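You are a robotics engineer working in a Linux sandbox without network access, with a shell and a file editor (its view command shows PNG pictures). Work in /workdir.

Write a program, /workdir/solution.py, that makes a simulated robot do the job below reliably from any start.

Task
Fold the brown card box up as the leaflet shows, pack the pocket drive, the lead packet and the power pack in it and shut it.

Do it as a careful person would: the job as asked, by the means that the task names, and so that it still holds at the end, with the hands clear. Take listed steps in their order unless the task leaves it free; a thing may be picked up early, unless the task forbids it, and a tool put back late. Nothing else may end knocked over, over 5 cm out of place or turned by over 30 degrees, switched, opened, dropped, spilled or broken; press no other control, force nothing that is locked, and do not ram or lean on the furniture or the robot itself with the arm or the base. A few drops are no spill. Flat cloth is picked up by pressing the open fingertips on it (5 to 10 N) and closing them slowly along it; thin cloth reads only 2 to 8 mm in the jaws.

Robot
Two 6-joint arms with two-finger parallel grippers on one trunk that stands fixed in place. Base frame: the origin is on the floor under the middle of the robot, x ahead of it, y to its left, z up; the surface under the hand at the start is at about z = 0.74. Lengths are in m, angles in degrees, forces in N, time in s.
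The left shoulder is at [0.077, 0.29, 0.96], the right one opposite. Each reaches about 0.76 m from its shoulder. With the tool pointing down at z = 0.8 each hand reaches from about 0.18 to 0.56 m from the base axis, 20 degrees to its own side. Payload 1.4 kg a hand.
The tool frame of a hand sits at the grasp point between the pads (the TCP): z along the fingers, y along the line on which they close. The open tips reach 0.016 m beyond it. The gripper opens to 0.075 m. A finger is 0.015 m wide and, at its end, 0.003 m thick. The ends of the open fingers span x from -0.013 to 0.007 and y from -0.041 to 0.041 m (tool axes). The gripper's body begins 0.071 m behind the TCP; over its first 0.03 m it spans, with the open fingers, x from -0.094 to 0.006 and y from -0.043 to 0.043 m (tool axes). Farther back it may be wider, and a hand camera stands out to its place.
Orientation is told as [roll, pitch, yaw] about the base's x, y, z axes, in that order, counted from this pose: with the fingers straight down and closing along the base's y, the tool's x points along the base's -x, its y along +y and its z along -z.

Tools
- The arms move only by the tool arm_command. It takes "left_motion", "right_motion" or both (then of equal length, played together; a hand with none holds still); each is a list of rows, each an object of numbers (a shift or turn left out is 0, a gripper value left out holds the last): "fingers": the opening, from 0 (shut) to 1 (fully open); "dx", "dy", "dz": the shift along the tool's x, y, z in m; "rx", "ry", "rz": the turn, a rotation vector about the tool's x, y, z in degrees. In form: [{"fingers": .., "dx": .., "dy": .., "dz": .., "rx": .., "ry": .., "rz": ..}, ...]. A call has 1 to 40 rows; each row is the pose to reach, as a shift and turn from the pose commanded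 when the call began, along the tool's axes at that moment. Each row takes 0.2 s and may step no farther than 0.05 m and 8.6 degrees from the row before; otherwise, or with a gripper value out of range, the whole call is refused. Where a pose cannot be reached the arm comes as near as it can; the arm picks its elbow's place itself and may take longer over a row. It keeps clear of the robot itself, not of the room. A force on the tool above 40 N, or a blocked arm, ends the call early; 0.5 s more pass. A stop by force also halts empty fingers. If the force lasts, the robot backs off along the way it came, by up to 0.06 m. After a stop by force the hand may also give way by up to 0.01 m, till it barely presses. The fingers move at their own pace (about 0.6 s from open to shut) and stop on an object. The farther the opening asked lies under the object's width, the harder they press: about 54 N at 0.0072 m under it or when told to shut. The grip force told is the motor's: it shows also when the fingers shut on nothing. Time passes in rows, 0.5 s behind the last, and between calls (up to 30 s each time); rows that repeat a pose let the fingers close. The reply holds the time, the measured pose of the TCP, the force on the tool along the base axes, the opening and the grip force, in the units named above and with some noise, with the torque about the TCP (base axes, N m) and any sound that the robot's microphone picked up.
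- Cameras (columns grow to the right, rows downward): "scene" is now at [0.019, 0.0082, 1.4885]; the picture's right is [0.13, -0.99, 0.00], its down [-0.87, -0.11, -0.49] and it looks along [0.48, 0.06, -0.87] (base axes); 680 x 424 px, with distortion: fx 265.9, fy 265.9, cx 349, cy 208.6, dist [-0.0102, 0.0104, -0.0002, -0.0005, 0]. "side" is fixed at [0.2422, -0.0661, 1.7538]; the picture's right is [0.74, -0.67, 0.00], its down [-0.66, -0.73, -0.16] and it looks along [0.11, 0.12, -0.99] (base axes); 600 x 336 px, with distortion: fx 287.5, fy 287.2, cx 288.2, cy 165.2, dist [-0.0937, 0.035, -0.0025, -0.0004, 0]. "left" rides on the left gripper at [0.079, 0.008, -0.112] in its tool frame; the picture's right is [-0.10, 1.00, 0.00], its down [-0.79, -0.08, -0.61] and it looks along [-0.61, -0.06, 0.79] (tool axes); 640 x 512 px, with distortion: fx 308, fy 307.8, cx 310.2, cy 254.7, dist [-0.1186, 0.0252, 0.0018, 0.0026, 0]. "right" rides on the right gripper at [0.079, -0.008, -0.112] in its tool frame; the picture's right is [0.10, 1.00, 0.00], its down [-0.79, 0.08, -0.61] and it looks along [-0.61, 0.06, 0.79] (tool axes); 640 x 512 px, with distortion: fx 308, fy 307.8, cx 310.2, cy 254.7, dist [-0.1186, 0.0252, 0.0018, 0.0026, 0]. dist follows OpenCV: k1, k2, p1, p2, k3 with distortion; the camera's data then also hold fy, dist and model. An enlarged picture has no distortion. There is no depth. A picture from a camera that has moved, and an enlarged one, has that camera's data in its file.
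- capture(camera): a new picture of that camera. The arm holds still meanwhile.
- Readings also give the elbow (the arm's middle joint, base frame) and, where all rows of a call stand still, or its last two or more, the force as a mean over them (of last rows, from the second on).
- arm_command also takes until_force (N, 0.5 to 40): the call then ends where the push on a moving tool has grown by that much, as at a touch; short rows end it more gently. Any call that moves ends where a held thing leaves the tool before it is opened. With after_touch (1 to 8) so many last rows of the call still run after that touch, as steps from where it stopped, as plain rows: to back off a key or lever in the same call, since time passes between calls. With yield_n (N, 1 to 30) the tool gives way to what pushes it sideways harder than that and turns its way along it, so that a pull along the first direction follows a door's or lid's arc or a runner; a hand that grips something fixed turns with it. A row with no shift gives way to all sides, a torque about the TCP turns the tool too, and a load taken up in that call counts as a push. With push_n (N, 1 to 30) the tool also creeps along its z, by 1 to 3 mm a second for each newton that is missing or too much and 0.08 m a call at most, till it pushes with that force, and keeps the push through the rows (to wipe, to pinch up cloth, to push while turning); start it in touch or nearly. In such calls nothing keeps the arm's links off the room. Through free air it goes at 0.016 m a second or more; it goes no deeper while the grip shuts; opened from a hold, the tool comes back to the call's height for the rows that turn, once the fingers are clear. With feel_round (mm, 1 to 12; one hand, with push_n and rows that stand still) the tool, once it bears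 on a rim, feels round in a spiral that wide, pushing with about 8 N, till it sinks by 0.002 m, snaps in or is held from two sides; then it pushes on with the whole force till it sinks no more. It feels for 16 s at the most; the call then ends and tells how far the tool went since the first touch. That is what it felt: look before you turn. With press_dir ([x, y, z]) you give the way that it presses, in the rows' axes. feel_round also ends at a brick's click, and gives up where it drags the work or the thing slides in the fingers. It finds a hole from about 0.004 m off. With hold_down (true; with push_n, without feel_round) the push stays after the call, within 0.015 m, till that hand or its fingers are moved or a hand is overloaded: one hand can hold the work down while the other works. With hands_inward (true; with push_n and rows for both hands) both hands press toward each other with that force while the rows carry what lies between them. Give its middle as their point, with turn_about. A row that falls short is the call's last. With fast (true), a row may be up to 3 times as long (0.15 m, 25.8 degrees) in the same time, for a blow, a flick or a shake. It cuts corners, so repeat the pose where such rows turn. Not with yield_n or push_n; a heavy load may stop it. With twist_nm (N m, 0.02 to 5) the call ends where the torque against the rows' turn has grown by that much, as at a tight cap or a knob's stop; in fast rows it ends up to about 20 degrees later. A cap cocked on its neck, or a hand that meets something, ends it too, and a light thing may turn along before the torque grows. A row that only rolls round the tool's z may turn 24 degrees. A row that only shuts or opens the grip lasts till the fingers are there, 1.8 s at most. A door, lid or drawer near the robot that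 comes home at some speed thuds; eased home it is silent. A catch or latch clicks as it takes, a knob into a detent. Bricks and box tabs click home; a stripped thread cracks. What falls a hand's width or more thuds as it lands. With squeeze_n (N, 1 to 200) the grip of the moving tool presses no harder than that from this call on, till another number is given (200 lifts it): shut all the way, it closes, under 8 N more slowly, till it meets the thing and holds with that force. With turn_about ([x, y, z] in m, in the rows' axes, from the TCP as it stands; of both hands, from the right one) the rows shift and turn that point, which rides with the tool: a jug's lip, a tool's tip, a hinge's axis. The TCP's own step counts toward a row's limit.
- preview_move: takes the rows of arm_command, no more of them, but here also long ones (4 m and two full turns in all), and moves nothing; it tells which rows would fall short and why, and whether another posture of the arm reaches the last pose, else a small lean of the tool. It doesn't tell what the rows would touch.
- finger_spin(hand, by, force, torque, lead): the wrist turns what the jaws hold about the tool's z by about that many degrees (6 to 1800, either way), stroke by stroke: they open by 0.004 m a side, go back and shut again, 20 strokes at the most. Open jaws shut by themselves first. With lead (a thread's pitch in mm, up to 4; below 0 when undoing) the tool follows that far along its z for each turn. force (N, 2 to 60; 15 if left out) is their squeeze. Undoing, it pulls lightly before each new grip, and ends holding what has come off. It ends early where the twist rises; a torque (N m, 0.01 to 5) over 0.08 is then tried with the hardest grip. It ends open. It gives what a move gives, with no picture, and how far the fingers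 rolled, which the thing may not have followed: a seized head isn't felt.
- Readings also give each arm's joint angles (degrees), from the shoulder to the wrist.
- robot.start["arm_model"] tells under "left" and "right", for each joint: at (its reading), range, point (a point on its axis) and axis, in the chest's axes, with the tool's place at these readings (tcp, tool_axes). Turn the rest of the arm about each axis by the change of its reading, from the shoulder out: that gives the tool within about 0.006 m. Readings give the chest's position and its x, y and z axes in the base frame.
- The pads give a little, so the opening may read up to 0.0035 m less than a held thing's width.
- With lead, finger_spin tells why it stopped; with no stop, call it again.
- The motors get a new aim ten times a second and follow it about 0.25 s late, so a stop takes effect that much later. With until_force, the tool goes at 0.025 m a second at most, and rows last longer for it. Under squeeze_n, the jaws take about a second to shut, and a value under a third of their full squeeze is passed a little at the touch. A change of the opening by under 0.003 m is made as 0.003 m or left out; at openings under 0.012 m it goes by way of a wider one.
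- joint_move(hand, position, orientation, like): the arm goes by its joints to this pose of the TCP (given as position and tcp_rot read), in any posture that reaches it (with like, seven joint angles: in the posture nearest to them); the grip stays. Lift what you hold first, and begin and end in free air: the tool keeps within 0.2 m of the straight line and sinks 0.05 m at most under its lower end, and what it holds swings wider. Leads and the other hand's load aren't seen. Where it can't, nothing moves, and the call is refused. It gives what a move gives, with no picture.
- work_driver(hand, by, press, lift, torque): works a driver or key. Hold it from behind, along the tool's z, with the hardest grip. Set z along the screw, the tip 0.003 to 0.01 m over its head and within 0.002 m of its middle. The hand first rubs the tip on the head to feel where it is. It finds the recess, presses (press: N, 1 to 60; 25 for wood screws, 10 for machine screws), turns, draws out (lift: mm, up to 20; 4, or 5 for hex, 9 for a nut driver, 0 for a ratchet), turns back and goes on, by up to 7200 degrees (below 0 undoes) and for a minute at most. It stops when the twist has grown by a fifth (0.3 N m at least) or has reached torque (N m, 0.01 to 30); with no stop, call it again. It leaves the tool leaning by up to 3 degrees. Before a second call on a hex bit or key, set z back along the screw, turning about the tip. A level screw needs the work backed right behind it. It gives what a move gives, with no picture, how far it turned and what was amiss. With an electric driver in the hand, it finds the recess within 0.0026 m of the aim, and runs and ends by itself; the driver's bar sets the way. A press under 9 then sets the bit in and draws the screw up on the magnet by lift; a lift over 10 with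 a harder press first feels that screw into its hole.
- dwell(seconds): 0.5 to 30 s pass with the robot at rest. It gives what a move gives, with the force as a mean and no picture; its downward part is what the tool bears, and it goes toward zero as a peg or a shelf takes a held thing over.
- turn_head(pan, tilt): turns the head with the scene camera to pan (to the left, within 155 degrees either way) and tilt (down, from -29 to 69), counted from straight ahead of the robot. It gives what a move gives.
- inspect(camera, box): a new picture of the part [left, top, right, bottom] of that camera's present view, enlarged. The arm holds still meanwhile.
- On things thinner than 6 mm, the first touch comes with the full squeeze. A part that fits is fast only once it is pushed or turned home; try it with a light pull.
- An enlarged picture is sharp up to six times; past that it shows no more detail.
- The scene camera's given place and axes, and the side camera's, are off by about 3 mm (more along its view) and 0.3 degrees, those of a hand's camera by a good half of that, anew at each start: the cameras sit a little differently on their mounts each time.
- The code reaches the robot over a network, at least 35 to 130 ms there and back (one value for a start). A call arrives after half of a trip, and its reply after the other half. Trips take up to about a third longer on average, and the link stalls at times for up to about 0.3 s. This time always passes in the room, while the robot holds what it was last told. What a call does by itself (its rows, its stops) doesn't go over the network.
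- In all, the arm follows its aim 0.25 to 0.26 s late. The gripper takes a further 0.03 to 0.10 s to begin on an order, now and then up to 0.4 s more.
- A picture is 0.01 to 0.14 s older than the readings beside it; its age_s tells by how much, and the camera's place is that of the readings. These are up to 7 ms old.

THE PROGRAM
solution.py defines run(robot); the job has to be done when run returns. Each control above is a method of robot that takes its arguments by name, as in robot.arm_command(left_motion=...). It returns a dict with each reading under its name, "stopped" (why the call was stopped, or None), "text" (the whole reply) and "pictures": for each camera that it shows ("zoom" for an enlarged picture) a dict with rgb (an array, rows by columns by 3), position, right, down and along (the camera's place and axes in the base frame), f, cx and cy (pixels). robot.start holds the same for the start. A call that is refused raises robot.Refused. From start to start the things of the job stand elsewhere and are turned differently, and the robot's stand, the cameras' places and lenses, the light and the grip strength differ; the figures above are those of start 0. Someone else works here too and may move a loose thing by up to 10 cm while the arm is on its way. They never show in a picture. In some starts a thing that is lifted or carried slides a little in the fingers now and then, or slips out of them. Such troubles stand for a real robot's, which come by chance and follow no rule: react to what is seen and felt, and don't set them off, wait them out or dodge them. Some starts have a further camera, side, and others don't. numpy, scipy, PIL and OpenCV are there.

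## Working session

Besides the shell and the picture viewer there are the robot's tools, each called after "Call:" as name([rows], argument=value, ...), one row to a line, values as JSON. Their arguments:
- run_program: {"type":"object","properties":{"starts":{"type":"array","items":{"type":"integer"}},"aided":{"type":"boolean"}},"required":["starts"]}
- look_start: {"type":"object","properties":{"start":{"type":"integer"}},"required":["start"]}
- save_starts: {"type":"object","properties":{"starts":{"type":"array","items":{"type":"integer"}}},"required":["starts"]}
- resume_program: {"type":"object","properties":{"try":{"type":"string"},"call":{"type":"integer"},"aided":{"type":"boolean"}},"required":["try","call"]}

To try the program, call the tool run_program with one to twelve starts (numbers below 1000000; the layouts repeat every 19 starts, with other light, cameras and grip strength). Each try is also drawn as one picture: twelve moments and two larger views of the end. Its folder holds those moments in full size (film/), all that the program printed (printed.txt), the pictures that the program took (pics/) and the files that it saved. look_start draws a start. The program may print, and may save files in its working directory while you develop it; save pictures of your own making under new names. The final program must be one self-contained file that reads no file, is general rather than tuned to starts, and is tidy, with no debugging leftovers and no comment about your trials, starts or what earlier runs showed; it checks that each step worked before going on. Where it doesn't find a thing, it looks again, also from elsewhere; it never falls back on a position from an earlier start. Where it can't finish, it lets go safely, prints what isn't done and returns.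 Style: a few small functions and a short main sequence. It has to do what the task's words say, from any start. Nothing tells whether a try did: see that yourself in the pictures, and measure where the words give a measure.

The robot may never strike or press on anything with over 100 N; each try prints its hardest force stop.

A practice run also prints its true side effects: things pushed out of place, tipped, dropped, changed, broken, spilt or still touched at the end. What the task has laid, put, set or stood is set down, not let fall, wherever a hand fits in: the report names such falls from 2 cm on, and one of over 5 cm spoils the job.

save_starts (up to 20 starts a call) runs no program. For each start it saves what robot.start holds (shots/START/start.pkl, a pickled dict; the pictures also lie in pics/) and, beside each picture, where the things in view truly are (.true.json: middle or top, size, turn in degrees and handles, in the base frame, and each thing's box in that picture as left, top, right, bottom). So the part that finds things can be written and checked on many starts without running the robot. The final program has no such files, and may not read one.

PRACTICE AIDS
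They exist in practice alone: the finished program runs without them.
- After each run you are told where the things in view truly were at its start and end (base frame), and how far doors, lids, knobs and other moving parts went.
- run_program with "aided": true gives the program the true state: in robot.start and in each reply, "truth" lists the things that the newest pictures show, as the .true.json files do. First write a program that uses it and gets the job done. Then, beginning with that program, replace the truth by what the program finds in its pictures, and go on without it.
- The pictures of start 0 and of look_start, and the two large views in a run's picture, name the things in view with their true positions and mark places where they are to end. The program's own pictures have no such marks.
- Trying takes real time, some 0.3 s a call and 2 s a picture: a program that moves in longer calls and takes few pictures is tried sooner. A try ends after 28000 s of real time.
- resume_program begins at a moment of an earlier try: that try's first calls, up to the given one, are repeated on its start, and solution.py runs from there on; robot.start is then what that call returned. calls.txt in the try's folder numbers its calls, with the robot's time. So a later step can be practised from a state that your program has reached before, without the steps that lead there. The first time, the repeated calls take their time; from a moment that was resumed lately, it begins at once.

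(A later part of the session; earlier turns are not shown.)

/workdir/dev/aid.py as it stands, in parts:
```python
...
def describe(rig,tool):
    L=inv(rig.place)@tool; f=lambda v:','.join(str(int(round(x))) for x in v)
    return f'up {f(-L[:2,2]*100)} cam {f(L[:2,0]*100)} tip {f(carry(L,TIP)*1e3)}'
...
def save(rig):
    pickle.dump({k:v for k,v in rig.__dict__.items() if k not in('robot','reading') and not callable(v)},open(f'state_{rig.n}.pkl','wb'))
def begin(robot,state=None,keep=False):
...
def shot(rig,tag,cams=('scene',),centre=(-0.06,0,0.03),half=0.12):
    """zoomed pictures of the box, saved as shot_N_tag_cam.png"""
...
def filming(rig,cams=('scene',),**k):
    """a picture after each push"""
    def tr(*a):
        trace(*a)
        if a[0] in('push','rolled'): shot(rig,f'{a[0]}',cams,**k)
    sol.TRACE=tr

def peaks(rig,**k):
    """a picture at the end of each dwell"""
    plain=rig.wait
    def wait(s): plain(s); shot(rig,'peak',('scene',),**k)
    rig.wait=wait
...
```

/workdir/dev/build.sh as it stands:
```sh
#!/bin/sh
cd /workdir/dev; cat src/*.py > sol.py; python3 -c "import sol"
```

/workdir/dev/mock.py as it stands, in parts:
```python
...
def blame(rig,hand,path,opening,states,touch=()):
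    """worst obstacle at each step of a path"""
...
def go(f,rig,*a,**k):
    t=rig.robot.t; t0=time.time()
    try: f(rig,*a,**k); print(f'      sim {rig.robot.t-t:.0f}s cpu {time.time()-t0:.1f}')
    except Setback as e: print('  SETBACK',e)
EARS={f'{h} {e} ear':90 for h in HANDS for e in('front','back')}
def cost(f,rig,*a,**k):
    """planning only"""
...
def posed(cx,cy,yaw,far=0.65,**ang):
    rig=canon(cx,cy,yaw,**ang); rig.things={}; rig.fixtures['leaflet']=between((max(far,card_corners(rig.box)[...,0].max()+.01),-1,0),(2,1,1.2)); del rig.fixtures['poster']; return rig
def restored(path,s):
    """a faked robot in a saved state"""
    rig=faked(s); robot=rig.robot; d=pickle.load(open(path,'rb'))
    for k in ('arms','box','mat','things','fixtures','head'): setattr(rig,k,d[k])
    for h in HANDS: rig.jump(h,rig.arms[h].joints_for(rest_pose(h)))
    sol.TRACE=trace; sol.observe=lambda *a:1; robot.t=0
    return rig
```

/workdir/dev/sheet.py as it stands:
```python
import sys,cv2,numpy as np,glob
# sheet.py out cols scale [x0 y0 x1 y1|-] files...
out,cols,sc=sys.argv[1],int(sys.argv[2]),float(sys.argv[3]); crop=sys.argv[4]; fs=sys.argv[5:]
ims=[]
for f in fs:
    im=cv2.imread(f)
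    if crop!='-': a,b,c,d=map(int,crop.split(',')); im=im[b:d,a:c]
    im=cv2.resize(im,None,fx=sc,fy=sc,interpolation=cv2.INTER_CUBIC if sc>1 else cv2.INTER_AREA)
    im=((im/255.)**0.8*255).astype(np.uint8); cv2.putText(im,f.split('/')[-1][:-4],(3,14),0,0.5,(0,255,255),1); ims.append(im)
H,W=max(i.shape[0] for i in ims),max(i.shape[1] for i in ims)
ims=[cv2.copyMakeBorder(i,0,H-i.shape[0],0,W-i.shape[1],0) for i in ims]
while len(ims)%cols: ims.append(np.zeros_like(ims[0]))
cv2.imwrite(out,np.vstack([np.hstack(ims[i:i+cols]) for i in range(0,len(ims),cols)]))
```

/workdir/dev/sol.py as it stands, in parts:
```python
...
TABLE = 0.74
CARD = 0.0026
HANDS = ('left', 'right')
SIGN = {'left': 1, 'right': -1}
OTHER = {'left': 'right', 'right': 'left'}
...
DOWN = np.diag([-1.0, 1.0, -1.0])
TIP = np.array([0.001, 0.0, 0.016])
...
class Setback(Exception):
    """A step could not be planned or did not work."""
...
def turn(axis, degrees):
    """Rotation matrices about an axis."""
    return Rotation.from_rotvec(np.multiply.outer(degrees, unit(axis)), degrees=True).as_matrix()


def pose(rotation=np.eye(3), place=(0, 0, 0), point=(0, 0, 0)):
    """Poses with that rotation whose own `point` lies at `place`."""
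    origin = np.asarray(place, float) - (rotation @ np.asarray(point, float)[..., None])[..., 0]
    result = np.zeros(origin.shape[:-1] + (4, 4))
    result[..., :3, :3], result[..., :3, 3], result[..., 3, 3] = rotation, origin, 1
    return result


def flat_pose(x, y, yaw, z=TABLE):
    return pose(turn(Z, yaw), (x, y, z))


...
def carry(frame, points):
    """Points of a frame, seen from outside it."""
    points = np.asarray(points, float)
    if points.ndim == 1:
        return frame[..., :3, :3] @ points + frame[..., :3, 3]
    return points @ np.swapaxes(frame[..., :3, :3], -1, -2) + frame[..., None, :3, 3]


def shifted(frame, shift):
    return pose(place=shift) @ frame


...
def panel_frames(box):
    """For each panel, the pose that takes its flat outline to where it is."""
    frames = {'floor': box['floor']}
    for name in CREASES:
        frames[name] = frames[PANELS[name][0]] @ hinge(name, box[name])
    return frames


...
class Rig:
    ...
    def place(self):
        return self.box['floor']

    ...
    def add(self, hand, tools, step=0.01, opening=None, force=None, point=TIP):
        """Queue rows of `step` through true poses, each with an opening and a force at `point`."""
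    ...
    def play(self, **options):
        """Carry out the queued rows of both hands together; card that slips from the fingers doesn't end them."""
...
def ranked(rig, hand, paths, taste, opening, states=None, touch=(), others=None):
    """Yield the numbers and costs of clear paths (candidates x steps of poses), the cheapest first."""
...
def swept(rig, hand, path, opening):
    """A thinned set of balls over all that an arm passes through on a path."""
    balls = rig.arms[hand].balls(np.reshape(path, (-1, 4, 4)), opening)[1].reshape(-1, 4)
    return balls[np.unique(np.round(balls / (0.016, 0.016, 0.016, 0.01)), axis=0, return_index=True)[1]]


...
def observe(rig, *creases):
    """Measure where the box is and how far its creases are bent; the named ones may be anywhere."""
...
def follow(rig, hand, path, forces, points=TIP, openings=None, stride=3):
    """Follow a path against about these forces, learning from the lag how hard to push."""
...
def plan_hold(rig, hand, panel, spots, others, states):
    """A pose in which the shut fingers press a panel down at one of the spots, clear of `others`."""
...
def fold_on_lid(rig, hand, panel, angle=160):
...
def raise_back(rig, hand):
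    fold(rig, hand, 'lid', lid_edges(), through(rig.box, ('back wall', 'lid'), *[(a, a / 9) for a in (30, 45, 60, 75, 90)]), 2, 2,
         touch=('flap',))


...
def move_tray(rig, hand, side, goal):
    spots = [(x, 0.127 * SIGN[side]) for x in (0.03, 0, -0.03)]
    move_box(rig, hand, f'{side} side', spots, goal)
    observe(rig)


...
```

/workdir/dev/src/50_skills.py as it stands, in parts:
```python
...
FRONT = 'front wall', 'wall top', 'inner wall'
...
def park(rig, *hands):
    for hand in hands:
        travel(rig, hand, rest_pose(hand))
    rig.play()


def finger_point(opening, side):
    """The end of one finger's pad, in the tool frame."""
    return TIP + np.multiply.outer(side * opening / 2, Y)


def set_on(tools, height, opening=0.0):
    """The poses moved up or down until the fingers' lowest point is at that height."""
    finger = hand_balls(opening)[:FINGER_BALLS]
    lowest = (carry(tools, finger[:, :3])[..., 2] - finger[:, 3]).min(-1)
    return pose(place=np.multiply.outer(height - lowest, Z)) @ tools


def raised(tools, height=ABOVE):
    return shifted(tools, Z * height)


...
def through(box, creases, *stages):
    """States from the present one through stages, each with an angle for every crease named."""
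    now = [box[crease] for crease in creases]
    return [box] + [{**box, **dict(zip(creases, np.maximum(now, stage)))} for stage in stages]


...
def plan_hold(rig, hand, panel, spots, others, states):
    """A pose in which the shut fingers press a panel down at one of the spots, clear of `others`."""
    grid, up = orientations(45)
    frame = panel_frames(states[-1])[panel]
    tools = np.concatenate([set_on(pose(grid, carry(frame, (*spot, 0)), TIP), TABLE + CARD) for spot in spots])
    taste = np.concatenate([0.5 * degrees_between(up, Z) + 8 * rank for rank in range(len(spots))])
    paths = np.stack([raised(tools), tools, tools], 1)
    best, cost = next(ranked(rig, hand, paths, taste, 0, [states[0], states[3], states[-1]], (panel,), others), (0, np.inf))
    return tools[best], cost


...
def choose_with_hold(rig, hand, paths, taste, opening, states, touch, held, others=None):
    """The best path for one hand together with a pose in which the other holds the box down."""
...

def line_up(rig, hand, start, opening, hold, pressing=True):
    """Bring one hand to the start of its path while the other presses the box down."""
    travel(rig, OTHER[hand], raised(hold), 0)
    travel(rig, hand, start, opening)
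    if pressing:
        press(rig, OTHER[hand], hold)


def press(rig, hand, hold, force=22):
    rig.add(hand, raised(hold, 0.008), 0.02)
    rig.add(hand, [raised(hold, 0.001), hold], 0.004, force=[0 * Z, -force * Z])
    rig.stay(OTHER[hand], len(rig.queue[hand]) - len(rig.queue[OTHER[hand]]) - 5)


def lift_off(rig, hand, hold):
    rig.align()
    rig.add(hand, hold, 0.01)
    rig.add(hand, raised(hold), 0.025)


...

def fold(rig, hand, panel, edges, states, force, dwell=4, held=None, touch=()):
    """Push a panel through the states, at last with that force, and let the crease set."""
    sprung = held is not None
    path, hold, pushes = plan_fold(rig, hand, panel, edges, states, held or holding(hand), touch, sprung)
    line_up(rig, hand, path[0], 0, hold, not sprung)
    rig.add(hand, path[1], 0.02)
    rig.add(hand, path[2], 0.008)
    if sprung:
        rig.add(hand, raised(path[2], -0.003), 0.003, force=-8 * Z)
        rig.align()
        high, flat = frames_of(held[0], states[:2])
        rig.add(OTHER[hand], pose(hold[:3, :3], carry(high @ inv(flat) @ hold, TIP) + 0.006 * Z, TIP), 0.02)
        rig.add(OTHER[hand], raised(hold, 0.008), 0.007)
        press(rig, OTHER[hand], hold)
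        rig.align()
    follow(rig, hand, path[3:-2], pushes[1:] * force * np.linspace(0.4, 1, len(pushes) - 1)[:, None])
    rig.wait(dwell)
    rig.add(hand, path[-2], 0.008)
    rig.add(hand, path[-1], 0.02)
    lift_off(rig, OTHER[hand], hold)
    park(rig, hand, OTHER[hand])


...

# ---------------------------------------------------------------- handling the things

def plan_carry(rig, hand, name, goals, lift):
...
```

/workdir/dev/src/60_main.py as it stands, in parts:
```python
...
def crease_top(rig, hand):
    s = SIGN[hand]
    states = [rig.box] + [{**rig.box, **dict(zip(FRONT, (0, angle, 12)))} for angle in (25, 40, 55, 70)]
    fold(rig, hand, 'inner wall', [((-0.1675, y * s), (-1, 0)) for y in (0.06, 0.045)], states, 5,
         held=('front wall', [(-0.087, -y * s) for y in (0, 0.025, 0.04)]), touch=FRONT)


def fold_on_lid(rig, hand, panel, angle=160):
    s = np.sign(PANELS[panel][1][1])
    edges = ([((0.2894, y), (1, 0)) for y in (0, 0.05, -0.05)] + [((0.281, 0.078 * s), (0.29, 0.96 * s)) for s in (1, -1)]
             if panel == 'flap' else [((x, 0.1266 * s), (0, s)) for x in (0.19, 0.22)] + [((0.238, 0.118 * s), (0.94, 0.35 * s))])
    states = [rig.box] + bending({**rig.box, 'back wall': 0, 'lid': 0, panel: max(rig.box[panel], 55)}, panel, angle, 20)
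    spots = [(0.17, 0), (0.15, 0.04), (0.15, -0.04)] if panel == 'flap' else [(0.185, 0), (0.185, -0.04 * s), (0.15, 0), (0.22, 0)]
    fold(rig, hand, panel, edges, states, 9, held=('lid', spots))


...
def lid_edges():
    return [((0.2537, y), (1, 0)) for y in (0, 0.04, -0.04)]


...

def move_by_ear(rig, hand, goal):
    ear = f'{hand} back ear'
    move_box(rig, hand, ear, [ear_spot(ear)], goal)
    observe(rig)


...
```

Call:
resume_program(try="040_start2", call=232, aided=true)

```text
start 2: the program ran to its end; ended at 601 s after 50 calls; force stops 0; side effects: none; picture: runs/041_start2/film.png
truly, at the start (base frame, m): brown card box middle [0.31, -0.031, 0.741], turned -88.0 degrees; pocket drive middle [0.456, -0.272, 0.748], turned -26.0 degrees; brown card box inside top [0.312, -0.031, 0.743], turned -88.0 degrees; lead packet middle [0.261, -0.271, 0.751], turned -156.0 degrees; power pack middle [0.306, 0.197, 0.753], turned 28.0 degrees; brown card box left side middle [0.307, 0.087, 0.741], turned to 0.0 degrees (shut 90.0, open 0.0); brown card box left front ear middle [0.209, 0.084, 0.741], turned to -0.0 degrees (shut 90.0, open 0.0); brown card box front wall middle [0.214, -0.034, 0.741], turned to -0.0 degrees (shut 90.0, open 0.0); brown card box wall top middle [0.19, -0.034, 0.741], turned to -0.0 degrees (shut 90.0, open 0.0); brown card box inner wall middle [0.165, -0.035, 0.741], turned to 0.0 degrees (shut 90.0, open 0.0); brown card box right side middle [0.314, -0.149, 0.741], turned to 0.0 degrees (shut 90.0, open 0.0); brown card box left back ear middle [0.402, 0.09, 0.741], turned to 0.0 degrees (shut 90.0, open 0.0); brown card box right back ear middle [0.409, -0.146, 0.741], turned to 0.0 degrees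 (shut 90.0, open 0.0); brown card box back wall middle [0.406, -0.028, 0.741], turned to -0.0 degrees (shut 90.0, open 0.0); brown card box right front ear middle [0.216, -0.152, 0.741], turned to -0.0 degrees (shut 90.0, open 0.0); brown card box right lid wing middle [0.502, -0.134, 0.741], turned to 0.0 degrees (shut 90.0, open 0.0)
truly, at the end (base frame, m): brown card box middle [0.29, -0.121, 0.741], turned -37.0 degrees; pocket drive middle [0.448, -0.294, 0.748], turned 0.0 degrees; brown card box inside top [0.291, -0.119, 0.743], turned -37.0 degrees; lead packet middle [0.294, -0.296, 0.751], turned 180.0 degrees; power pack middle [0.306, 0.197, 0.753], turned 28.0 degrees; brown card box wall top middle [0.247, -0.177, 0.785], turned to 84.1 degrees (shut 90.0, open 0.0); brown card box right front ear middle [0.303, -0.219, 0.763], turned to 89.5 degrees (shut 90.0, open 0.0); brown card box front wall middle [0.245, -0.18, 0.763], turned to 89.3 degrees (shut 90.0, open 0.0); brown card box inner wall middle [0.25, -0.174, 0.764], turned to 94.9 degrees (shut 90.0, open 0.0); brown card box right side middle [0.367, -0.179, 0.763], turned to 89.6 degrees (shut 90.0, open 0.0); blue usb lead middle [0.355, 0.265, 0.743]; red usb lead middle [0.355, 0.307, 0.743]; blue usb plug middle [0.2, 0.278, 0.744], turned -90.0 degrees; red usb plug middle [0.2, 0.32, 0.744], turned -90.0 degrees; brown card box left lid wing middle [0.326, 0.078, 0.789], turned to 89.4 degrees (shut 90.0, open 0.0); usb hub middle [0.273, 0.45, 0.764], turned -90.0 degrees
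truly, parts that move: brown card box left side turns from 90 (shut) to 0 (open) degrees: 0 at the start, 0 to 90.6 on the way, 88.7 at the end; brown card box left front ear turns from 90 (shut) to 0 (open) degrees: -0 at the start, -0 to -0 on the way, -0 at the end; brown card box front wall turns from 90 (shut) to 0 (open) degrees: -0 at the start, -0 to 89.3 on the way, 89.3 at the end; brown card box wall top turns from 90 (shut) to 0 (open) degrees: -0 at the start, -0 to 84.1 on the way, 84.1 at the end; brown card box inner wall turns from 90 (shut) to 0 (open) degrees: 0 at the start, 0 to 94.9 on the way, 94.9 at the end; brown card box right side turns from 90 (shut) to 0 (open) degrees: 0 at the start, 0 to 89.9 on the way, 89.6 at the end; brown card box left back ear turns from 90 (shut) to 0 (open) degrees: 0 at the start, 0 to 89.9 on the way, 89.9 at the end; brown card box right back ear turns from 90 (shut) to 0 (open) degrees: 0 at the start, 0 to 85.5 on the way, 83.9 at the end
  plan r rs 35 up -11,0 cam -99,0 tip -9,-97,34 | up 30,24 cam -91,-21 tip 93,0,4
   push 2 [2.2 0.2 0.8] [1.8 0.8 2. ]
   push 5 [0.6 1.5 0.2] [3.9 1.6 2.8]
   push 5 [0.5 1.  0.5] [4.1 2.  3.2]
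238 peak: TRUE bw=45 fw=89 iw=95 lbe=90 ls=89 lid=8 rbe=86 rs=89 wt=84 box [33.5 -3. ] 1 (0.806, 52)
243 SEEN 0.86 bw=17 fw=88 iw=90 lbe=90 lfe=90 ls=90 rbe=86 rfe=97 rs=89 wt=87 at [275.8 -74.6] 25.2 TRUE iw=95
  plan l lw 77 up -16,75 cam -97,-1 tip 220,107,4 | up -16,7 cam -41,90 tip 185,0,3
249 peak: TRUE bw=17 lbe=90 ls=89 lw=153 rbe=84 rs=90 box [ 6.3 -3.4] 1 (0.763, 17)
253 SEEN 0.83 bw=15 fw=88 iw=91 lbe=90 lfe=92 ls=90 lw=93 rbe=87 rfe=96 rs=89 rw=4 wt=90 at [276.2 -76.3] 25.5 TRUE wt=84 rbe=84 lw=89 iw=95
  plan r rw 94 up -59,-55 cam -69,72 tip 220,-112,4 | up 0,0 cam -97,-25 tip 185,0,2
259 peak: TRUE bw=16 iw=95 lbe=90 ls=89 lw=89 rbe=84 rs=90 rw=148 box [3.9 1.8] 1 (0.762, 16)
263 SEEN 0.84 bw=15 fw=88 iw=94 lbe=91 lfe=94 ls=90 lw=92 rbe=87 rfe=97 rs=90 rw=86 wt=88 at [272.4 -74.3] 25.7 TRUE wt=84 rbe=84
  plan r rs 0 up 0,-1 cam -100,0 tip 29,-97,21 | False
268 SEEN 0.76 bw=14 fw=88 iw=94 lbe=90 lfe=96 ls=90 lw=93 rbe=86 rfe=94 rs=90 rw=84 wt=87 at [ 285.8 -118.3] 51.8 TRUE wt=84 rfe=90 lw=89
  plan l flap 69 up 60,47 cam -41,87 tip 270,50,4 | up 0,0 cam 3,100 tip 170,0,2
275 peak: TRUE bw=16 flap=172 lbe=90 ls=89 lw=89 rbe=84 rs=90 rw=86 box [ 4.1 -4.6] 1 (0.762, 16)
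279 SEEN 0.78 bw=14 flap=104 fw=88 iw=95 lbe=90 lfe=95 ls=89 lw=93 rbe=86 rfe=96 rs=90 rw=82 wt=87 at [ 286.7 -120.5] 52.5 TRUE lw=89
282 end: TRUE fw=89 iw=95 lw=89 rfe=90 rs=90 wt=84 box [ 1.6 -2.9] 1
```

```bash
cd /workdir; python - <<'E'
p='dev/src/50_skills.py'; s=open(p).read()
s=s.replace('''    tools = np.concatenate([set_on(pose(grid, carry(frame, (*spot, 0)), TIP), TABLE + CARD) for spot in spots])
''','''    middles = carry(frame, [(*spot, CARD / 2) for spot in spots])
    tools = np.concatenate([set_on(pose(grid, middle, TIP), middle[2] + CARD / 2) for middle in middles])
    touch = FRONT + ('left front ear', 'right front ear', 'flap', 'lid') if panel == 'wall top' else (panel,)
''').replace("[states[0], states[3], states[-1]], (panel,), others)","[states[0], states[3], states[-1]], touch, others)")
s=s.replace('''def fold(rig, hand, panel, edges, states, force, dwell=4, held=None, touch=()):
    """Push a panel through the states, at last with that force, and let the crease set."""
    sprung = held is not None
''','''def fold(rig, hand, panel, edges, states, force, dwell=4, held=None, touch=(), sprung=False):
    """Push a panel through the states, at last with that force, and let the crease set."""
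''')
open(p,'w').write(s)
p='dev/src/60_main.py'; s=open(p).read()
s=s.replace("(0, 0.025, 0.04)]), touch=FRONT)","(0, 0.025, 0.04)]), touch=FRONT, sprung=True)").replace("held=('lid', spots))","held=('lid', spots), sprung=True)")
s=s.replace('''def move_by_ear(''','''def close_lid(rig, hand):
    stages = (65, 8), (78, 10), (90, 12), (90, 28), (90, 44), (90, 58), (90, 68), (90, 76), (90, 83), (90, 90)
    fold(rig, hand, 'lid', lid_edges(), through(rig.box, ('back wall', 'lid'), *stages), 5, 1,
         ('wall top', [(-0.119, -SIGN[hand] * y) for y in (0.03, 0.06, 0)]), ('flap', *FRONT))


def move_by_ear(''')
open(p,'w').write(s)
E
sh dev/build.sh; cat > /tmp/t9.py <<'E'
import sys; sys.path.insert(0,'/workdir/dev')
from mock import *
rig=restored('/workdir/runs/041_start2/state_279.pkl',2)
go(raise_back,rig,'left'); rig.box['back wall']=48
for h in HANDS: go(close_lid,rig,h)
E
python /tmp/t9.py
```

```text
  plan l lid 20 up 50,17 cam -30,95 tip 246,0,37 | up -60,-26 cam -77,-4 tip 0,0,5
      sim 21s cpu 5.2
  plan l lid -11 up 14,11 cam -97,22 tip 196,40,127 | up -17,-34 cam -32,90 tip -73,-30,47
      sim 27s cpu 2.8
  plan r lid 47 up -50,-17 cam -85,-8 tip 202,-40,132 | up 41,52 cam -91,30 tip -73,30,48
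      sim 31s cpu 3.1
```

```bash
cd /workdir; cat > solution.py <<'E'
import sys; sys.path.insert(0,'/workdir/dev')
from aid import *
import aid
def run(robot):
    rig=begin(robot,'/workdir/runs/041_start2/state_279.pkl',keep=True); rig.n+=3; aid.VERBOSE=True
    peaks(rig,centre=(0.05,0,0.06),half=0.14)
    try:
        raise_back(rig,'left'); rig.box['back wall']=48; observe(rig,'back wall')
        filming(rig,('scene',),centre=(0.0,0,0.05),half=0.12)
        follow.__defaults__=(TIP,None,1)
        close_lid(rig,'left')
        shot(rig,'end',('scene','left','right'),centre=(0.0,0,0.04),half=0.13)
    except Setback as e: print('SETBACK',e); save(rig)
E
```

```text
(no output)
```

Call:
resume_program(try="041_start2", call=282, aided=true)

```text
start 2: the program ran to its end; ended at 666 s after 38 calls; force stops 0; side effects: none; picture: runs/042_start2/film.png
truly, at the start (base frame, m): brown card box middle [0.31, -0.031, 0.741], turned -88.0 degrees; pocket drive middle [0.456, -0.272, 0.748], turned -26.0 degrees; brown card box inside top [0.312, -0.031, 0.743], turned -88.0 degrees; lead packet middle [0.261, -0.271, 0.751], turned -156.0 degrees; power pack middle [0.306, 0.197, 0.753], turned 28.0 degrees; brown card box left side middle [0.307, 0.087, 0.741], turned to 0.0 degrees (shut 90.0, open 0.0); brown card box left front ear middle [0.209, 0.084, 0.741], turned to -0.0 degrees (shut 90.0, open 0.0); brown card box front wall middle [0.214, -0.034, 0.741], turned to -0.0 degrees (shut 90.0, open 0.0); brown card box wall top middle [0.19, -0.034, 0.741], turned to -0.0 degrees (shut 90.0, open 0.0); brown card box inner wall middle [0.165, -0.035, 0.741], turned to 0.0 degrees (shut 90.0, open 0.0); brown card box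 right side middle [0.314, -0.149, 0.741], turned to 0.0 degrees (shut 90.0, open 0.0); brown card box left back ear middle [0.402, 0.09, 0.741], turned to 0.0 degrees (shut 90.0, open 0.0); brown card box right back ear middle [0.409, -0.146, 0.741], turned to 0.0 degrees (shut 90.0, open 0.0); brown card box back wall middle [0.406, -0.028, 0.741], turned to -0.0 degrees (shut 90.0, open 0.0); brown card box right front ear middle [0.216, -0.152, 0.741], turned to -0.0 degrees (shut 90.0, open 0.0); brown card box right lid wing middle [0.502, -0.134, 0.741], turned to 0.0 degrees (shut 90.0, open 0.0)
truly, at the end (base frame, m): brown card box middle [0.291, -0.121, 0.742], turned -37.0 degrees; pocket drive middle [0.448, -0.294, 0.748], turned 0.0 degrees; brown card box inside top [0.292, -0.119, 0.743], turned -37.0 degrees; lead packet middle [0.294, -0.296, 0.751], turned 180.0 degrees; power pack middle [0.306, 0.197, 0.753], turned 28.0 degrees; brown card box lid flap middle [0.329, -0.07, 0.905], turned to 100.8 degrees (shut 90.0, open 0.0); brown card box right lid wing middle [0.41, -0.118, 0.843], turned to 85.7 degrees (shut 90.0, open 0.0); brown card box wall top middle [0.248, -0.177, 0.785], turned to 84.1 degrees (shut 90.0, open 0.0); brown card box right front ear middle [0.303, -0.219, 0.763], turned to 89.5 degrees (shut 90.0, open 0.0); brown card box front wall middle [0.246, -0.18, 0.763], turned to 89.3 degrees (shut 90.0, open 0.0); brown card box inner wall middle [0.25, -0.174, 0.764], turned to 94.9 degrees (shut 90.0, open 0.0); brown card box right side middle [0.367, -0.179, 0.763], turned to 89.6 degrees (shut 90.0, open 0.0); blue usb lead middle [0.355, 0.265, 0.743]; red usb lead middle [0.355, 0.307, 0.743]; brown card box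 lid middle [0.345, -0.048, 0.843], turned to 49.4 degrees (shut 90.0, open 0.0); blue usb plug middle [0.2, 0.278, 0.744], turned -90.0 degrees
truly, parts that move: brown card box left side turns from 90 (shut) to 0 (open) degrees: 0 at the start, 0 to 89.2 on the way, 89.2 at the end; brown card box left front ear turns from 90 (shut) to 0 (open) degrees: -0 at the start, -0 to -0 on the way, -0 at the end; brown card box front wall turns from 90 (shut) to 0 (open) degrees: -0 at the start, -0 to 89.5 on the way, 89.3 at the end; brown card box wall top turns from 90 (shut) to 0 (open) degrees: -0 at the start, -0 to 84.1 on the way, 84.1 at the end; brown card box inner wall turns from 90 (shut) to 0 (open) degrees: 0 at the start, 0 to 94.9 on the way, 94.9 at the end; brown card box right side turns from 90 (shut) to 0 (open) degrees: 0 at the start, 0 to 89.9 on the way, 89.6 at the end; brown card box left back ear turns from 90 (shut) to 0 (open) degrees: 0 at the start, 0 to 90.1 on the way, 90 at the end; brown card box right back ear turns from 90 (shut) to 0 (open) degrees: 0 at the start, 0 to 90.1 on the way, 90.1 at the end
  plan l lid 20 up 50,17 cam -30,95 tip 246,0,37 | up -60,-26 cam -77,-4 tip 0,0,5
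   push 1 [ 0.  -0.1  1.6] [-0.5 -0.7  0.7]
   push 4 [ 1.6  1.9 -0.7] [-1.  -1.2  0.6]
   push 4 [ 1.1  1.5 -0.9] [-0.5 -0.5  0.9]
287 peak: TRUE bw=90 flap=101 fw=89 iw=95 lbe=90 ls=89 lw=89 lid=10 rbe=90 rs=90 wt=84 box [ 1.6 -2.9] 1
291 SEEN 0.75 bw=36 flap=102 fw=88 iw=96 lbe=89 lfe=98 ls=89 lw=92 lid=3 rbe=87 rfe=96 rs=90 rw=83 wt=86 at [ 287.1 -121.5] 52.6 TRUE lw=89
  plan l lid -5 up 14,11 cam -61,79 tip 221,40,100 | up -40,-30 cam -2,95 tip -73,-30,47
   push 0 [1.5 4.5 0.1] [-1.2 -1.5  0.6]
294 push: TRUE bw=70 flap=101 fw=89 iw=95 ls=89 lw=89 lid=4 rbe=88 rs=90 rw=86 wt=84 box [ 2.7 -2.8] 0
   push 1 [ 1.2  1.9 -1.3] [-0.8 -0.6  1. ]
296 push: TRUE bw=82 flap=101 fw=89 iw=95 ls=89 lw=89 lid=5 rbe=89 rs=90 rw=86 wt=84 box [ 2.7 -2.8] 0
   push 2 [ 0.3 -0.9  0.3] [-0.7 -0.5 -0.2]
298 push: TRUE bw=91 flap=101 fw=89 iw=95 ls=89 lw=89 lid=11 rbe=90 rs=90 rw=86 wt=84 box [ 2.7 -2.8] 0
   push 3 [-0.1 -1.2 -0.7] [-0.7 -0.7 -0.9]
300 push: TRUE flap=101 fw=90 iw=95 lbe=90 ls=89 lw=89 lid=26 rbe=90 rs=90 rw=86 wt=84 box [ 2.7 -2.8] 0
   push 4 [-0.3 -2.5  0.1] [-0.7 -0.8 -2.6]
302 push: TRUE bw=91 flap=101 fw=89 iw=95 lbe=90 ls=89 lw=89 lid=43 rs=90 rw=86 wt=84 box [ 2.7 -2.8] 0
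   push 5 [-0.5 -2.8 -0.1] [-0.6 -1.  -3.7]
304 push: TRUE bw=91 flap=101 fw=89 iw=95 lbe=90 ls=89 lw=89 lid=57 rs=90 rw=87 wt=84 box [ 2.7 -2.8] 0
   push 6 [ 0.4 -1.8  3. ] [-0.6 -1.4 -4.9]
306 push: TRUE bw=91 flap=101 fw=89 iw=95 lbe=90 ls=89 lw=89 lid=69 rs=90 rw=87 wt=84 box [ 2.7 -2.8] 0
   push 7 [-0.4 -2.2  2. ] [-0.1 -0.9 -3.4]
308 push: TRUE bw=91 flap=101 fw=89 iw=95 lbe=90 ls=89 lw=89 lid=76 rs=90 rw=87 wt=84 box [ 2.7 -2.8] 0
   push 8 [-1.  -2.8 -0.6] [ 0.2 -0.7 -2.7]
310 push: TRUE bw=91 flap=101 fw=89 iw=95 lbe=90 ls=89 lw=89 lid=82 rs=90 rw=87 wt=84 box [ 2.7 -2.8] 0
   push 9 [-1.3 -2.5  1. ] [ 0.1 -1.  -4. ]
312 push: TRUE bw=91 flap=101 fw=89 iw=95 lbe=90 ls=89 lw=89 lid=90 rs=90 rw=87 wt=84 box [ 2.7 -2.8] 0
   push 9 [-0.7 -1.3  2.3] [-0.3 -1.4 -3.8]
314 push: TRUE bw=91 flap=101 fw=89 iw=95 lbe=90 ls=89 lw=89 lid=91 rs=90 rw=88 wt=84 box [ 2.7 -2.8] 0
316 peak: TRUE bw=91 flap=101 fw=89 iw=95 lbe=90 ls=89 lw=89 lid=91 rs=90 rw=88 wt=84 box [ 2.7 -2.8] 0
320 end: TRUE flap=101 fw=89 iw=95 lid=49 rfe=90 rs=90 rw=86 wt=84 box [ 2.7 -2.8] 0
```

```bash
cd /workdir; python dev/sheet.py /tmp/a.png 3 0.7 - runs/042_start2/shot_{287,300,306,310,316,318,319,320}*
```

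```text
(no output)
```

View /tmp/a.png

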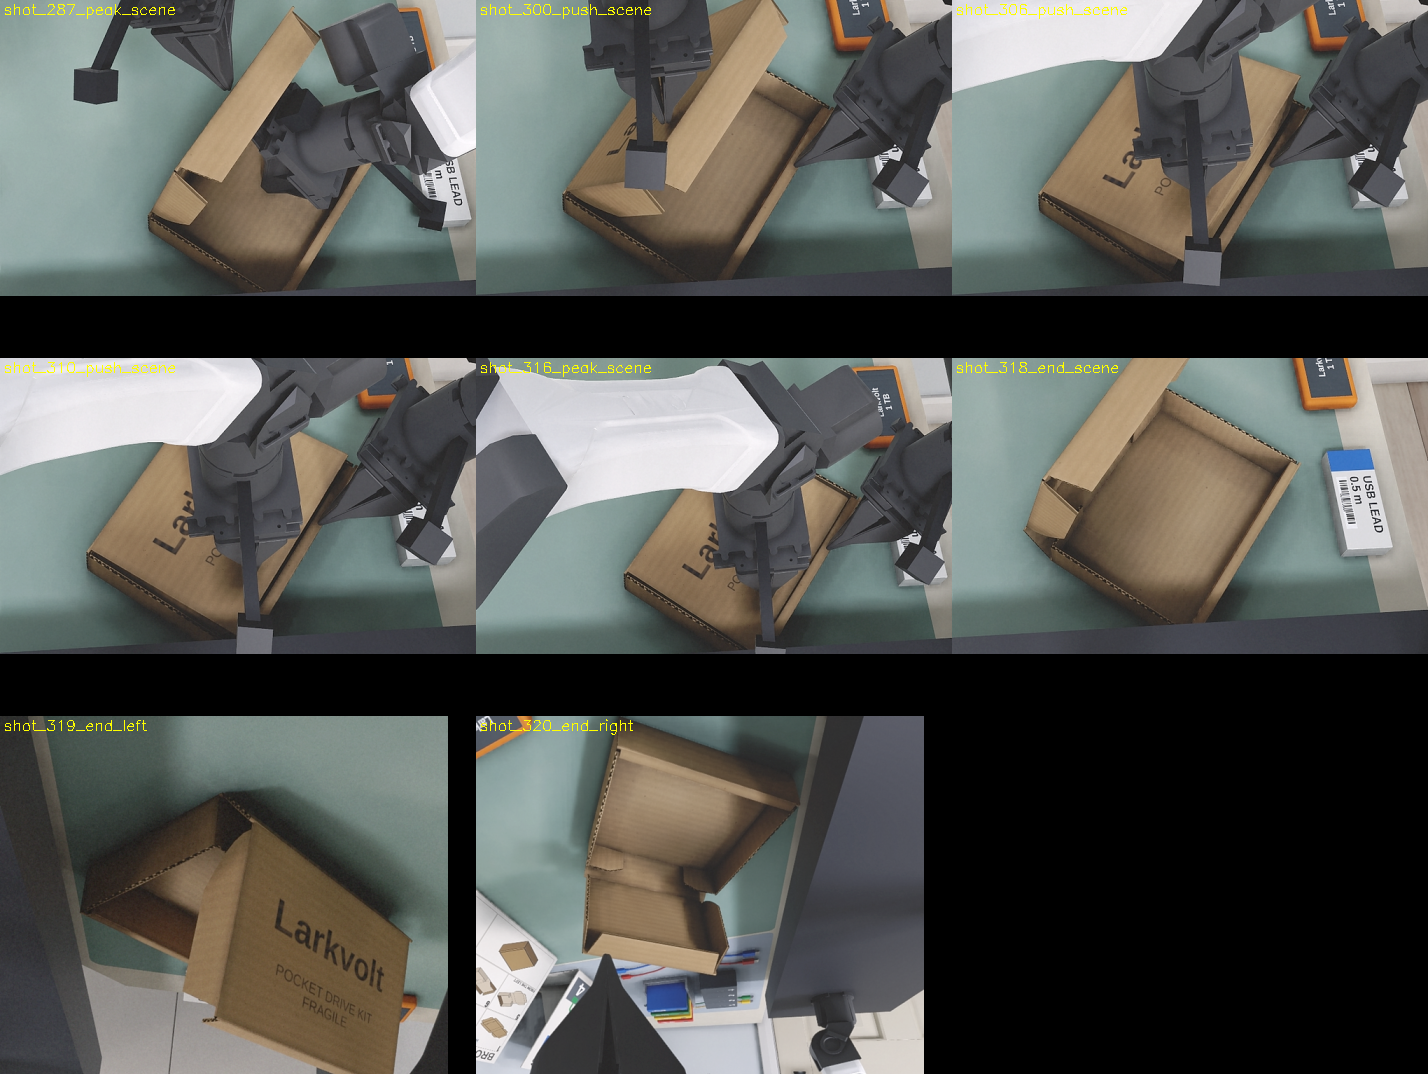

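```bash
cd /workdir
python - <<'E'
import numpy as np
for a,t in ((26,71),(23,90),(20,108),(16,108),(12,106)):
    s,d=42,24; T=np.radians(t); al=s+d*np.cos(T)+1.3*np.sin(T); no=d*np.sin(T)+1.3-1.3*np.cos(T)
    print(a,t,round(np.hypot(al,no),1),round(a-np.degrees(np.arctan2(no,al)),1))
p='dev/src/50_skills.py'; s=open(p).read()
s=s.replace('''# ---------------------------------------------------------------- handling the things
''','''# Stages of shutting: the angles of back wall, lid and flap, the push backward and upward, the hand's lean
# backward, how far from the lid's edge the far finger pushes and the opening (mm).
SHUT = np.array([(0, 0, 0, 0, 0, 25, 18, 70), (65, 7, 0, -1.2, 0.6, 20, 22, 70), (80, 9, 0, -1.5, 0, 15, 28, 70),
                 (90, 12, 0, -2, -0.5, 12, 34, 70), (90, 28, 0, -2, -1, 10, 38, 70), (90, 44, 0, -1.7, -1.7, 8, 42, 72),
                 (90, 56, 0, -1.3, -2, 5, 42, 72), (90, 64, 0, 0, -2, 1, 42, 57), (90, 67, 90, 7, -3.5, -7, 42, 50),
                 (90, 70, 108, 9, -3.5, -14, 42, 43), (90, 74, 108, 9.5, -3, -18, 42, 43), (90, 78, 106, 9.5, -3, -22, 42, 44),
                 (90, 79, 98, 3, -4, -12, 42, 52), (90, 80, 98, 0, -4, 0, 42, 70), (90, 90, 90, 0, -12, 0, 40, 70)])


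def plan_shut(rig, hand):
    """The path on which the far finger swings the lid down and the near one tucks the flap in."""
    states = through(rig.box, ('back wall', 'lid', 'flap'), *SHUT[1:, :3])
    sides, across, leans = np.array(list(itertools.product((1, -1), (0.02, 0.035, 0.05), range(-10, 41, 10)))).T
    steps = []
    for state, (*_, tilt, depth, opening) in zip(states, SHUT):
        rotations = rig.place[:3, :3] @ turn(Y, tilt) @ turn(X, -SIGN[hand] * leans) @ turn(Z, -90 * sides) @ DOWN
        slant = np.radians(max(90 - tilt - state['back wall'] - state['lid'], 0))
        tips = np.array([0.2537, 0, 0]) - depth / 1000 * np.array([np.cos(slant), 0, np.sin(slant)]) + np.outer(across, SIGN[hand] * Y)
        steps.append(pose(rotations, carry(panel_frames(state)['lid'], tips), finger_point(opening / 1000, sides)))
    outside = shifted(steps[0], 0.015 * rig.place[:3, 0])
    paths = np.stack([raised(outside), outside, *steps[1:], raised(steps[-1])], 1)
    best, hold = choose_with_hold(rig, hand, paths, 0.4 * np.abs(leans) + 500 * across, 0.07, states[:1] + states + states[-1:],
                                  ('lid', 'flap', *FRONT, 'left front ear', 'right front ear'),
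                                  ('wall top', [(-0.119, -SIGN[hand] * y) for y in (0.03, 0.045, 0.06)]))
    return paths[best], hold, finger_point(SHUT[:, 7] / 1000, sides[best])


def shut(rig, hand):
    path, hold, points = plan_shut(rig, hand)
    line_up(rig, hand, path[0], 0.07, hold, 28)
    rig.add(hand, path[1], 0.015)
    rig.play(squeeze_n=40)
    follow(rig, hand, path[2:-1], SHUT[1:, 3:5] @ rig.place[:3, (0, 2)].T, points[1:], SHUT[1:, 7] / 1000, 1)
    rig.add(hand, path[-2], 0.005)
    rig.add(hand, path[-1], 0.012)
    lift_off(rig, OTHER[hand], hold)
    park(rig, hand, OTHER[hand])


# ---------------------------------------------------------------- handling the things
''')
s=s.replace('''def line_up(rig, hand, start, opening, hold, pressing=True):''','''def line_up(rig, hand, start, opening, hold, force=22):''').replace('''    if pressing:
        press(rig, OTHER[hand], hold)
''','''    if force:
        press(rig, OTHER[hand], hold, force)
''').replace("line_up(rig, hand, path[0], 0, hold, not sprung)","line_up(rig, hand, path[0], 0, hold, 0 if sprung else 22)")
open(p,'w').write(s)
E
sh dev/build.sh; cat > /tmp/t9.py <<'E'
import sys; sys.path.insert(0,'/workdir/dev')
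from mock import *
rig=restored('/workdir/runs/042_start2/state_291.pkl',2); rig.box['flap']=71
for h in HANDS: go(shut,rig,h)
E
python /tmp/t9.py
```

```text
26 71 56.2 1.2
23 90 50.1 -7.3
20 108 43.4 -14.4
16 108 43.4 -18.4
12 106 44.2 -22.0
  plan l lid 121 up 34,17 cam -6,98 tip 96,35,161 | up -19,-56 cam -97,24 tip -73,-60,46
      sim 33s cpu 0.9
  SETBACK the hands have no clear way to the lid
```

```bash
cd /workdir; cat > /tmp/t11.py <<'E'
import sys; sys.path.insert(0,'/workdir/dev')
from mock import *
TRAY={**EARS,**dict.fromkeys(FRONT+('left side','right side'),90),'back wall':42,'left wing':88,'right wing':88,'flap':71}
for yaw in map(float,sys.argv[1].split(',')):
    out=[]
    for x,y in ((0.29,-0.08),(0.29,0),(0.34,-0.08),(0.34,0),(0.39,-0.04)):
        out.append(' '.join(cost(shut,posed(x,y,yaw,**TRAY),h) for h in HANDS))
    print(yaw,' | '.join(out),flush=True)
E
python /tmp/t11.py=0 2>/dev/null; (python /tmp/t11.py 0,20,40 > /tmp/o1.txt & python /tmp/t11.py 55,70,90 > /tmp/o2.txt; wait); cat /tmp/o1.txt /tmp/o2.txt
```

```text
0.0    -    - |    -    - |    -    - |    -    - |    -    -
20.0    -    - |    -    - |   75    - |   65    - |    -    -
40.0    -    - |    -    - |   96    - |   93    - |   42    -
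55.0  109    - |  109    - |   74    - |  121    - |   44    -
70.0   81    - |  111    - |  129    - |  121    - |   49    -
90.0    -    - |    -    - |    -    - |  108    - |   61    -
```

```bash
cd /workdir; cat > /tmp/t12.py <<'E'
import sys; sys.path.insert(0,'/workdir/dev')
from mock import *
TRAY={**EARS,**dict.fromkeys(FRONT+('left side','right side'),90),'back wall':42,'left wing':88,'right wing':88,'flap':71}
plain=sol.choose_with_hold
def spy(rig,hand,paths,taste,opening,states,touch,held,others=None):
    for i,c in itertools.islice(ranked(rig,hand,paths,taste,opening,states,touch,others),5):
        tool,extra=plan_hold(rig,OTHER[hand],*held,swept(rig,hand,paths[i],opening),states)
        print(f'{c:.0f}+{extra:.0f}',describe(rig,paths[i,10]),'|',describe(rig,tool),blame(rig,hand,paths[i],opening,states,touch))
    raise Setback('x')
sol.choose_with_hold=spy
for x,y,yaw in ((0.29,-0.1,52),(0.39,-0.04,55),(0.34,-0.04,40)):
    print(x,y,yaw); go(shut,posed(x,y,yaw,**TRAY),'left')
E
python /tmp/t12.py
```

```text
0.29 -0.1 52
28+94 up -24,17 cam 4,98 tip -36,20,72 | up -30,-64 cam -95,27 tip -72,-60,47 slack 9 . . . . . . . . . . . . . . . . .
33+49 up -24,17 cam 4,98 tip -36,35,72 | up -18,-56 cam -97,23 tip -72,-60,46 slack 14 . . . . . . . . . . . . 0.3:plate#12 0.0:plate#-1 . 0.1:plate#-1 .
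  SETBACK x
0.39 -0.04 55
18+40 up -23,34 cam 8,94 tip -36,20,72 | up -43,-50 cam -80,59 tip -72,-60,46 slack 17 . . . . . . . . . . . . . . . . .
22+26 up -21,50 cam 12,87 tip -36,20,72 | up -21,-55 cam -61,72 tip -72,-45,47 slack 28 . . . . . . . . . . . . . . . . .
26+28 up -23,34 cam 8,94 tip -36,35,72 | up -21,-55 cam -84,53 tip -72,-45,47 slack 21 . . . . . . . . . . . . . . . . .
26+18 up -19,64 cam 16,77 tip -36,20,72 | up -31,-42 cam -60,78 tip -72,-30,47 slack 36 . . . . . . . . . . . . . . . . .
31+18 up -21,50 cam 12,87 tip -36,35,72 | up -21,-55 cam -61,72 tip -72,-30,47 slack 30 . . . . . . . . . . . . 0.1:plate#24 . . . .
  SETBACK x
0.34 -0.04 40
56+34 up -23,34 cam 8,94 tip -36,20,72 | up -6,-59 cam -78,54 tip -71,-60,47 slack 7 . . . . . . . . . . . . 0.4:plate#24 . . 0.1:plate#24 .
78+26 up -23,34 cam 8,94 tip -36,35,72 | up -6,-59 cam -78,54 tip -71,-45,47 slack 10 . . . . . . . . . . . 0.0:plate#24 0.6:plate#24 0.2:plate#24 . 0.5:plate#24 .
97+18 up -23,34 cam 8,94 tip -36,50,72 | up -6,-59 cam -78,54 tip -71,-30,47 slack 12 . . . . . . . . . . . 0.2:plate#24 0.7:plate#24 0.4:plate#24 . 0.8:plate#24 .
  SETBACK x
```

```bash
cd /workdir; cat > solution.py <<'E'
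import sys; sys.path.insert(0,'/workdir/dev')
from aid import *
import aid
def run(robot):
    rig=begin(robot,'/workdir/runs/041_start2/state_268.pkl',keep=True)
    peaks(rig,centre=(0.05,0,0.06),half=0.14)
    try:
        fold_on_lid(rig,'left','flap',124); rig.box['flap']=70; observe(rig,'flap')
        move_tray(rig,'right','right',flat_pose(0.385,-0.05,54))
        raise_back(rig,'left'); rig.box['back wall']=42; observe(rig,'back wall')
        filming(rig,('scene',),centre=(-0.03,0,0.05),half=0.1); aid.VERBOSE=True
        shut(rig,'left')
        shot(rig,'end',('scene','left','right'),centre=(0.0,0,0.04),half=0.13)
    except Setback as e: print('SETBACK',e); save(rig)
E
cat > /tmp/t9.py <<'E'
import sys; sys.path.insert(0,'/workdir/dev')
from mock import *
rig=restored('/workdir/runs/041_start2/state_268.pkl',2)
go(fold_on_lid,rig,'left','flap',124); rig.box['flap']=70
go(move_tray,rig,'right','right',flat_pose(0.385,-0.05,54))
go(raise_back,rig,'left'); rig.box['back wall']=42
go(shut,rig,'left')
E
python /tmp/t9.py
```

```text
  plan l flap 50 up 27,21 cam -95,23 tip 275,59,3 | up 0,0 cam -31,95 tip 170,0,2
      sim 24s cpu 1.3
  plan r rs 5 up -17,0 cam -98,0 tip 31,-97,21 | False
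      sim 11s cpu 0.1
  plan l lid 32 up 33,78 cam -68,58 tip 249,40,36 | up -62,32 cam -72,11 tip 0,0,5
      sim 25s cpu 3.6
  plan l lid 48 up 30,50 cam -17,87 tip 96,20,161 | up -20,-55 cam -62,71 tip -73,-45,48
      sim 35s cpu 0.7
```

Call:
resume_program(try="041_start2", call=268, aided=true)

```text
start 2: the program ran to its end; ended at 639 s after 25 calls; force stops 0; side effects: none; picture: runs/043_start2/film.png
truly, at the start (base frame, m): brown card box middle [0.31, -0.031, 0.741], turned -88.0 degrees; pocket drive middle [0.456, -0.272, 0.748], turned -26.0 degrees; brown card box inside top [0.312, -0.031, 0.743], turned -88.0 degrees; lead packet middle [0.261, -0.271, 0.751], turned -156.0 degrees; power pack middle [0.306, 0.197, 0.753], turned 28.0 degrees; brown card box left side middle [0.307, 0.087, 0.741], turned to 0.0 degrees (shut 90.0, open 0.0); brown card box left front ear middle [0.209, 0.084, 0.741], turned to -0.0 degrees (shut 90.0, open 0.0); brown card box front wall middle [0.214, -0.034, 0.741], turned to -0.0 degrees (shut 90.0, open 0.0); brown card box wall top middle [0.19, -0.034, 0.741], turned to -0.0 degrees (shut 90.0, open 0.0); brown card box inner wall middle [0.165, -0.035, 0.741], turned to 0.0 degrees (shut 90.0, open 0.0); brown card box right side middle [0.314, -0.149, 0.741], turned to 0.0 degrees (shut 90.0, open 0.0); brown card box left back ear middle [0.402, 0.09, 0.741], turned to 0.0 degrees (shut 90.0, open 0.0); brown card box right back ear middle [0.409, -0.146, 0.741], turned to 0.0 degrees (shut 90.0, open 0.0); brown card box back wall middle [0.406, -0.028, 0.741], turned to -0.0 degrees (shut 90.0, open 0.0); brown card box right front ear middle [0.216, -0.152, 0.741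], turned to -0.0 degrees (shut 90.0, open 0.0); brown card box right lid wing middle [0.502, -0.134, 0.741], turned to 0.0 degrees (shut 90.0, open 0.0)
truly, at the end (base frame, m): brown card box middle [0.384, -0.056, 0.741], turned -36.0 degrees; pocket drive middle [0.448, -0.294, 0.748], turned 0.0 degrees; brown card box inside top [0.385, -0.055, 0.743], turned -36.0 degrees; lead packet middle [0.294, -0.296, 0.751], turned 180.0 degrees; power pack middle [0.306, 0.197, 0.753], turned 28.0 degrees; blue usb lead middle [0.355, 0.265, 0.743]; red usb lead middle [0.355, 0.307, 0.743]; brown card box wall top middle [0.343, -0.114, 0.785], turned to 84.1 degrees (shut 90.0, open 0.0); blue usb plug middle [0.2, 0.278, 0.744], turned -90.0 degrees; brown card box left lid wing middle [0.417, 0.147, 0.78], turned to 89.3 degrees (shut 90.0, open 0.0); red usb plug middle [0.2, 0.32, 0.744], turned -90.0 degrees; brown card box front wall middle [0.341, -0.116, 0.763], turned to 89.3 degrees (shut 90.0, open 0.0); usb hub middle [0.273, 0.45, 0.764], turned -90.0 degrees; brown card box inner wall middle [0.345, -0.111, 0.764], turned to 94.9 degrees (shut 90.0, open 0.0); drive bank middle [0.412, 0.45, 0.785], turned -90.0 degrees; brown card box right side middle [0.463, -0.112, 0.763], turned to 89.6 degrees (shut 90.0, open 0.0)
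truly, parts that move: brown card box left side turns from 90 (shut) to 0 (open) degrees: 0 at the start, 0 to 88.8 on the way, 88.7 at the end; brown card box left front ear turns from 90 (shut) to 0 (open) degrees: -0 at the start, -0 to 89.5 on the way, 89.5 at the end; brown card box front wall turns from 90 (shut) to 0 (open) degrees: -0 at the start, -0 to 89.3 on the way, 89.3 at the end; brown card box wall top turns from 90 (shut) to 0 (open) degrees: -0 at the start, -0 to 84.1 on the way, 84.1 at the end; brown card box inner wall turns from 90 (shut) to 0 (open) degrees: 0 at the start, 0 to 94.9 on the way, 94.9 at the end; brown card box right side turns from 90 (shut) to 0 (open) degrees: 0 at the start, 0 to 89.9 on the way, 89.6 at the end; brown card box left back ear turns from 90 (shut) to 0 (open) degrees: 0 at the start, 0 to 89.9 on the way, 89.9 at the end; brown card box right back ear turns from 90 (shut) to 0 (open) degrees: 0 at the start, 0 to 85.5 on the way, 83.9 at the end
  plan l flap 50 up 27,21 cam -95,23 tip 275,59,3 | up 0,0 cam -31,95 tip 170,0,2
274 peak: TRUE bw=16 flap=12 lbe=90 ls=89 lw=89 rbe=84 rs=90 rw=86 box [-0.8 -9.7] 3 (0.762, 16)
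278 SEEN 0.77 bw=14 flap=9 fw=87 iw=95 lbe=90 lfe=98 ls=89 lw=92 rbe=86 rfe=95 rs=90 rw=83 wt=88 at [ 288.2 -127.3] 54.5 TRUE wt=84 lw=89 lfe=90
  plan r rs 5 up -17,0 cam -98,0 tip 31,-97,21 | False
283 SEEN 0.83 bw=14 flap=8 fw=88 iw=95 lbe=89 lfe=96 ls=90 lw=93 rbe=86 rfe=97 rs=88 rw=82 wt=85 at [379.8 -56.5] 54.1 TRUE lw=89 flap=12
  plan l lid 21 up 21,55 cam 1,83 tip 252,40,37 | up -34,18 cam 10,98 tip 0,0,3
289 peak: TRUE bw=13 fw=89 iw=95 lbe=90 ls=89 lw=89 lid=-3 rbe=84 rs=90 rw=86 wt=84 box [ 2.9 -3.1] -0
293 SEEN 0.84 bw=11 flap=9 fw=89 iw=97 lbe=88 lfe=96 ls=91 lw=93 rbe=85 rfe=97 rs=87 rw=81 wt=83 at [379.9 -56.2] 54.1 TRUE lw=89
SETBACK the hands have no clear way to the lid
```

```bash
cd /workdir; python dev/sheet.py /tmp/a.png 2 0.9 - runs/043_start2/shot_274* runs/041_start2/shot_275*
```

```text
(no output)
```

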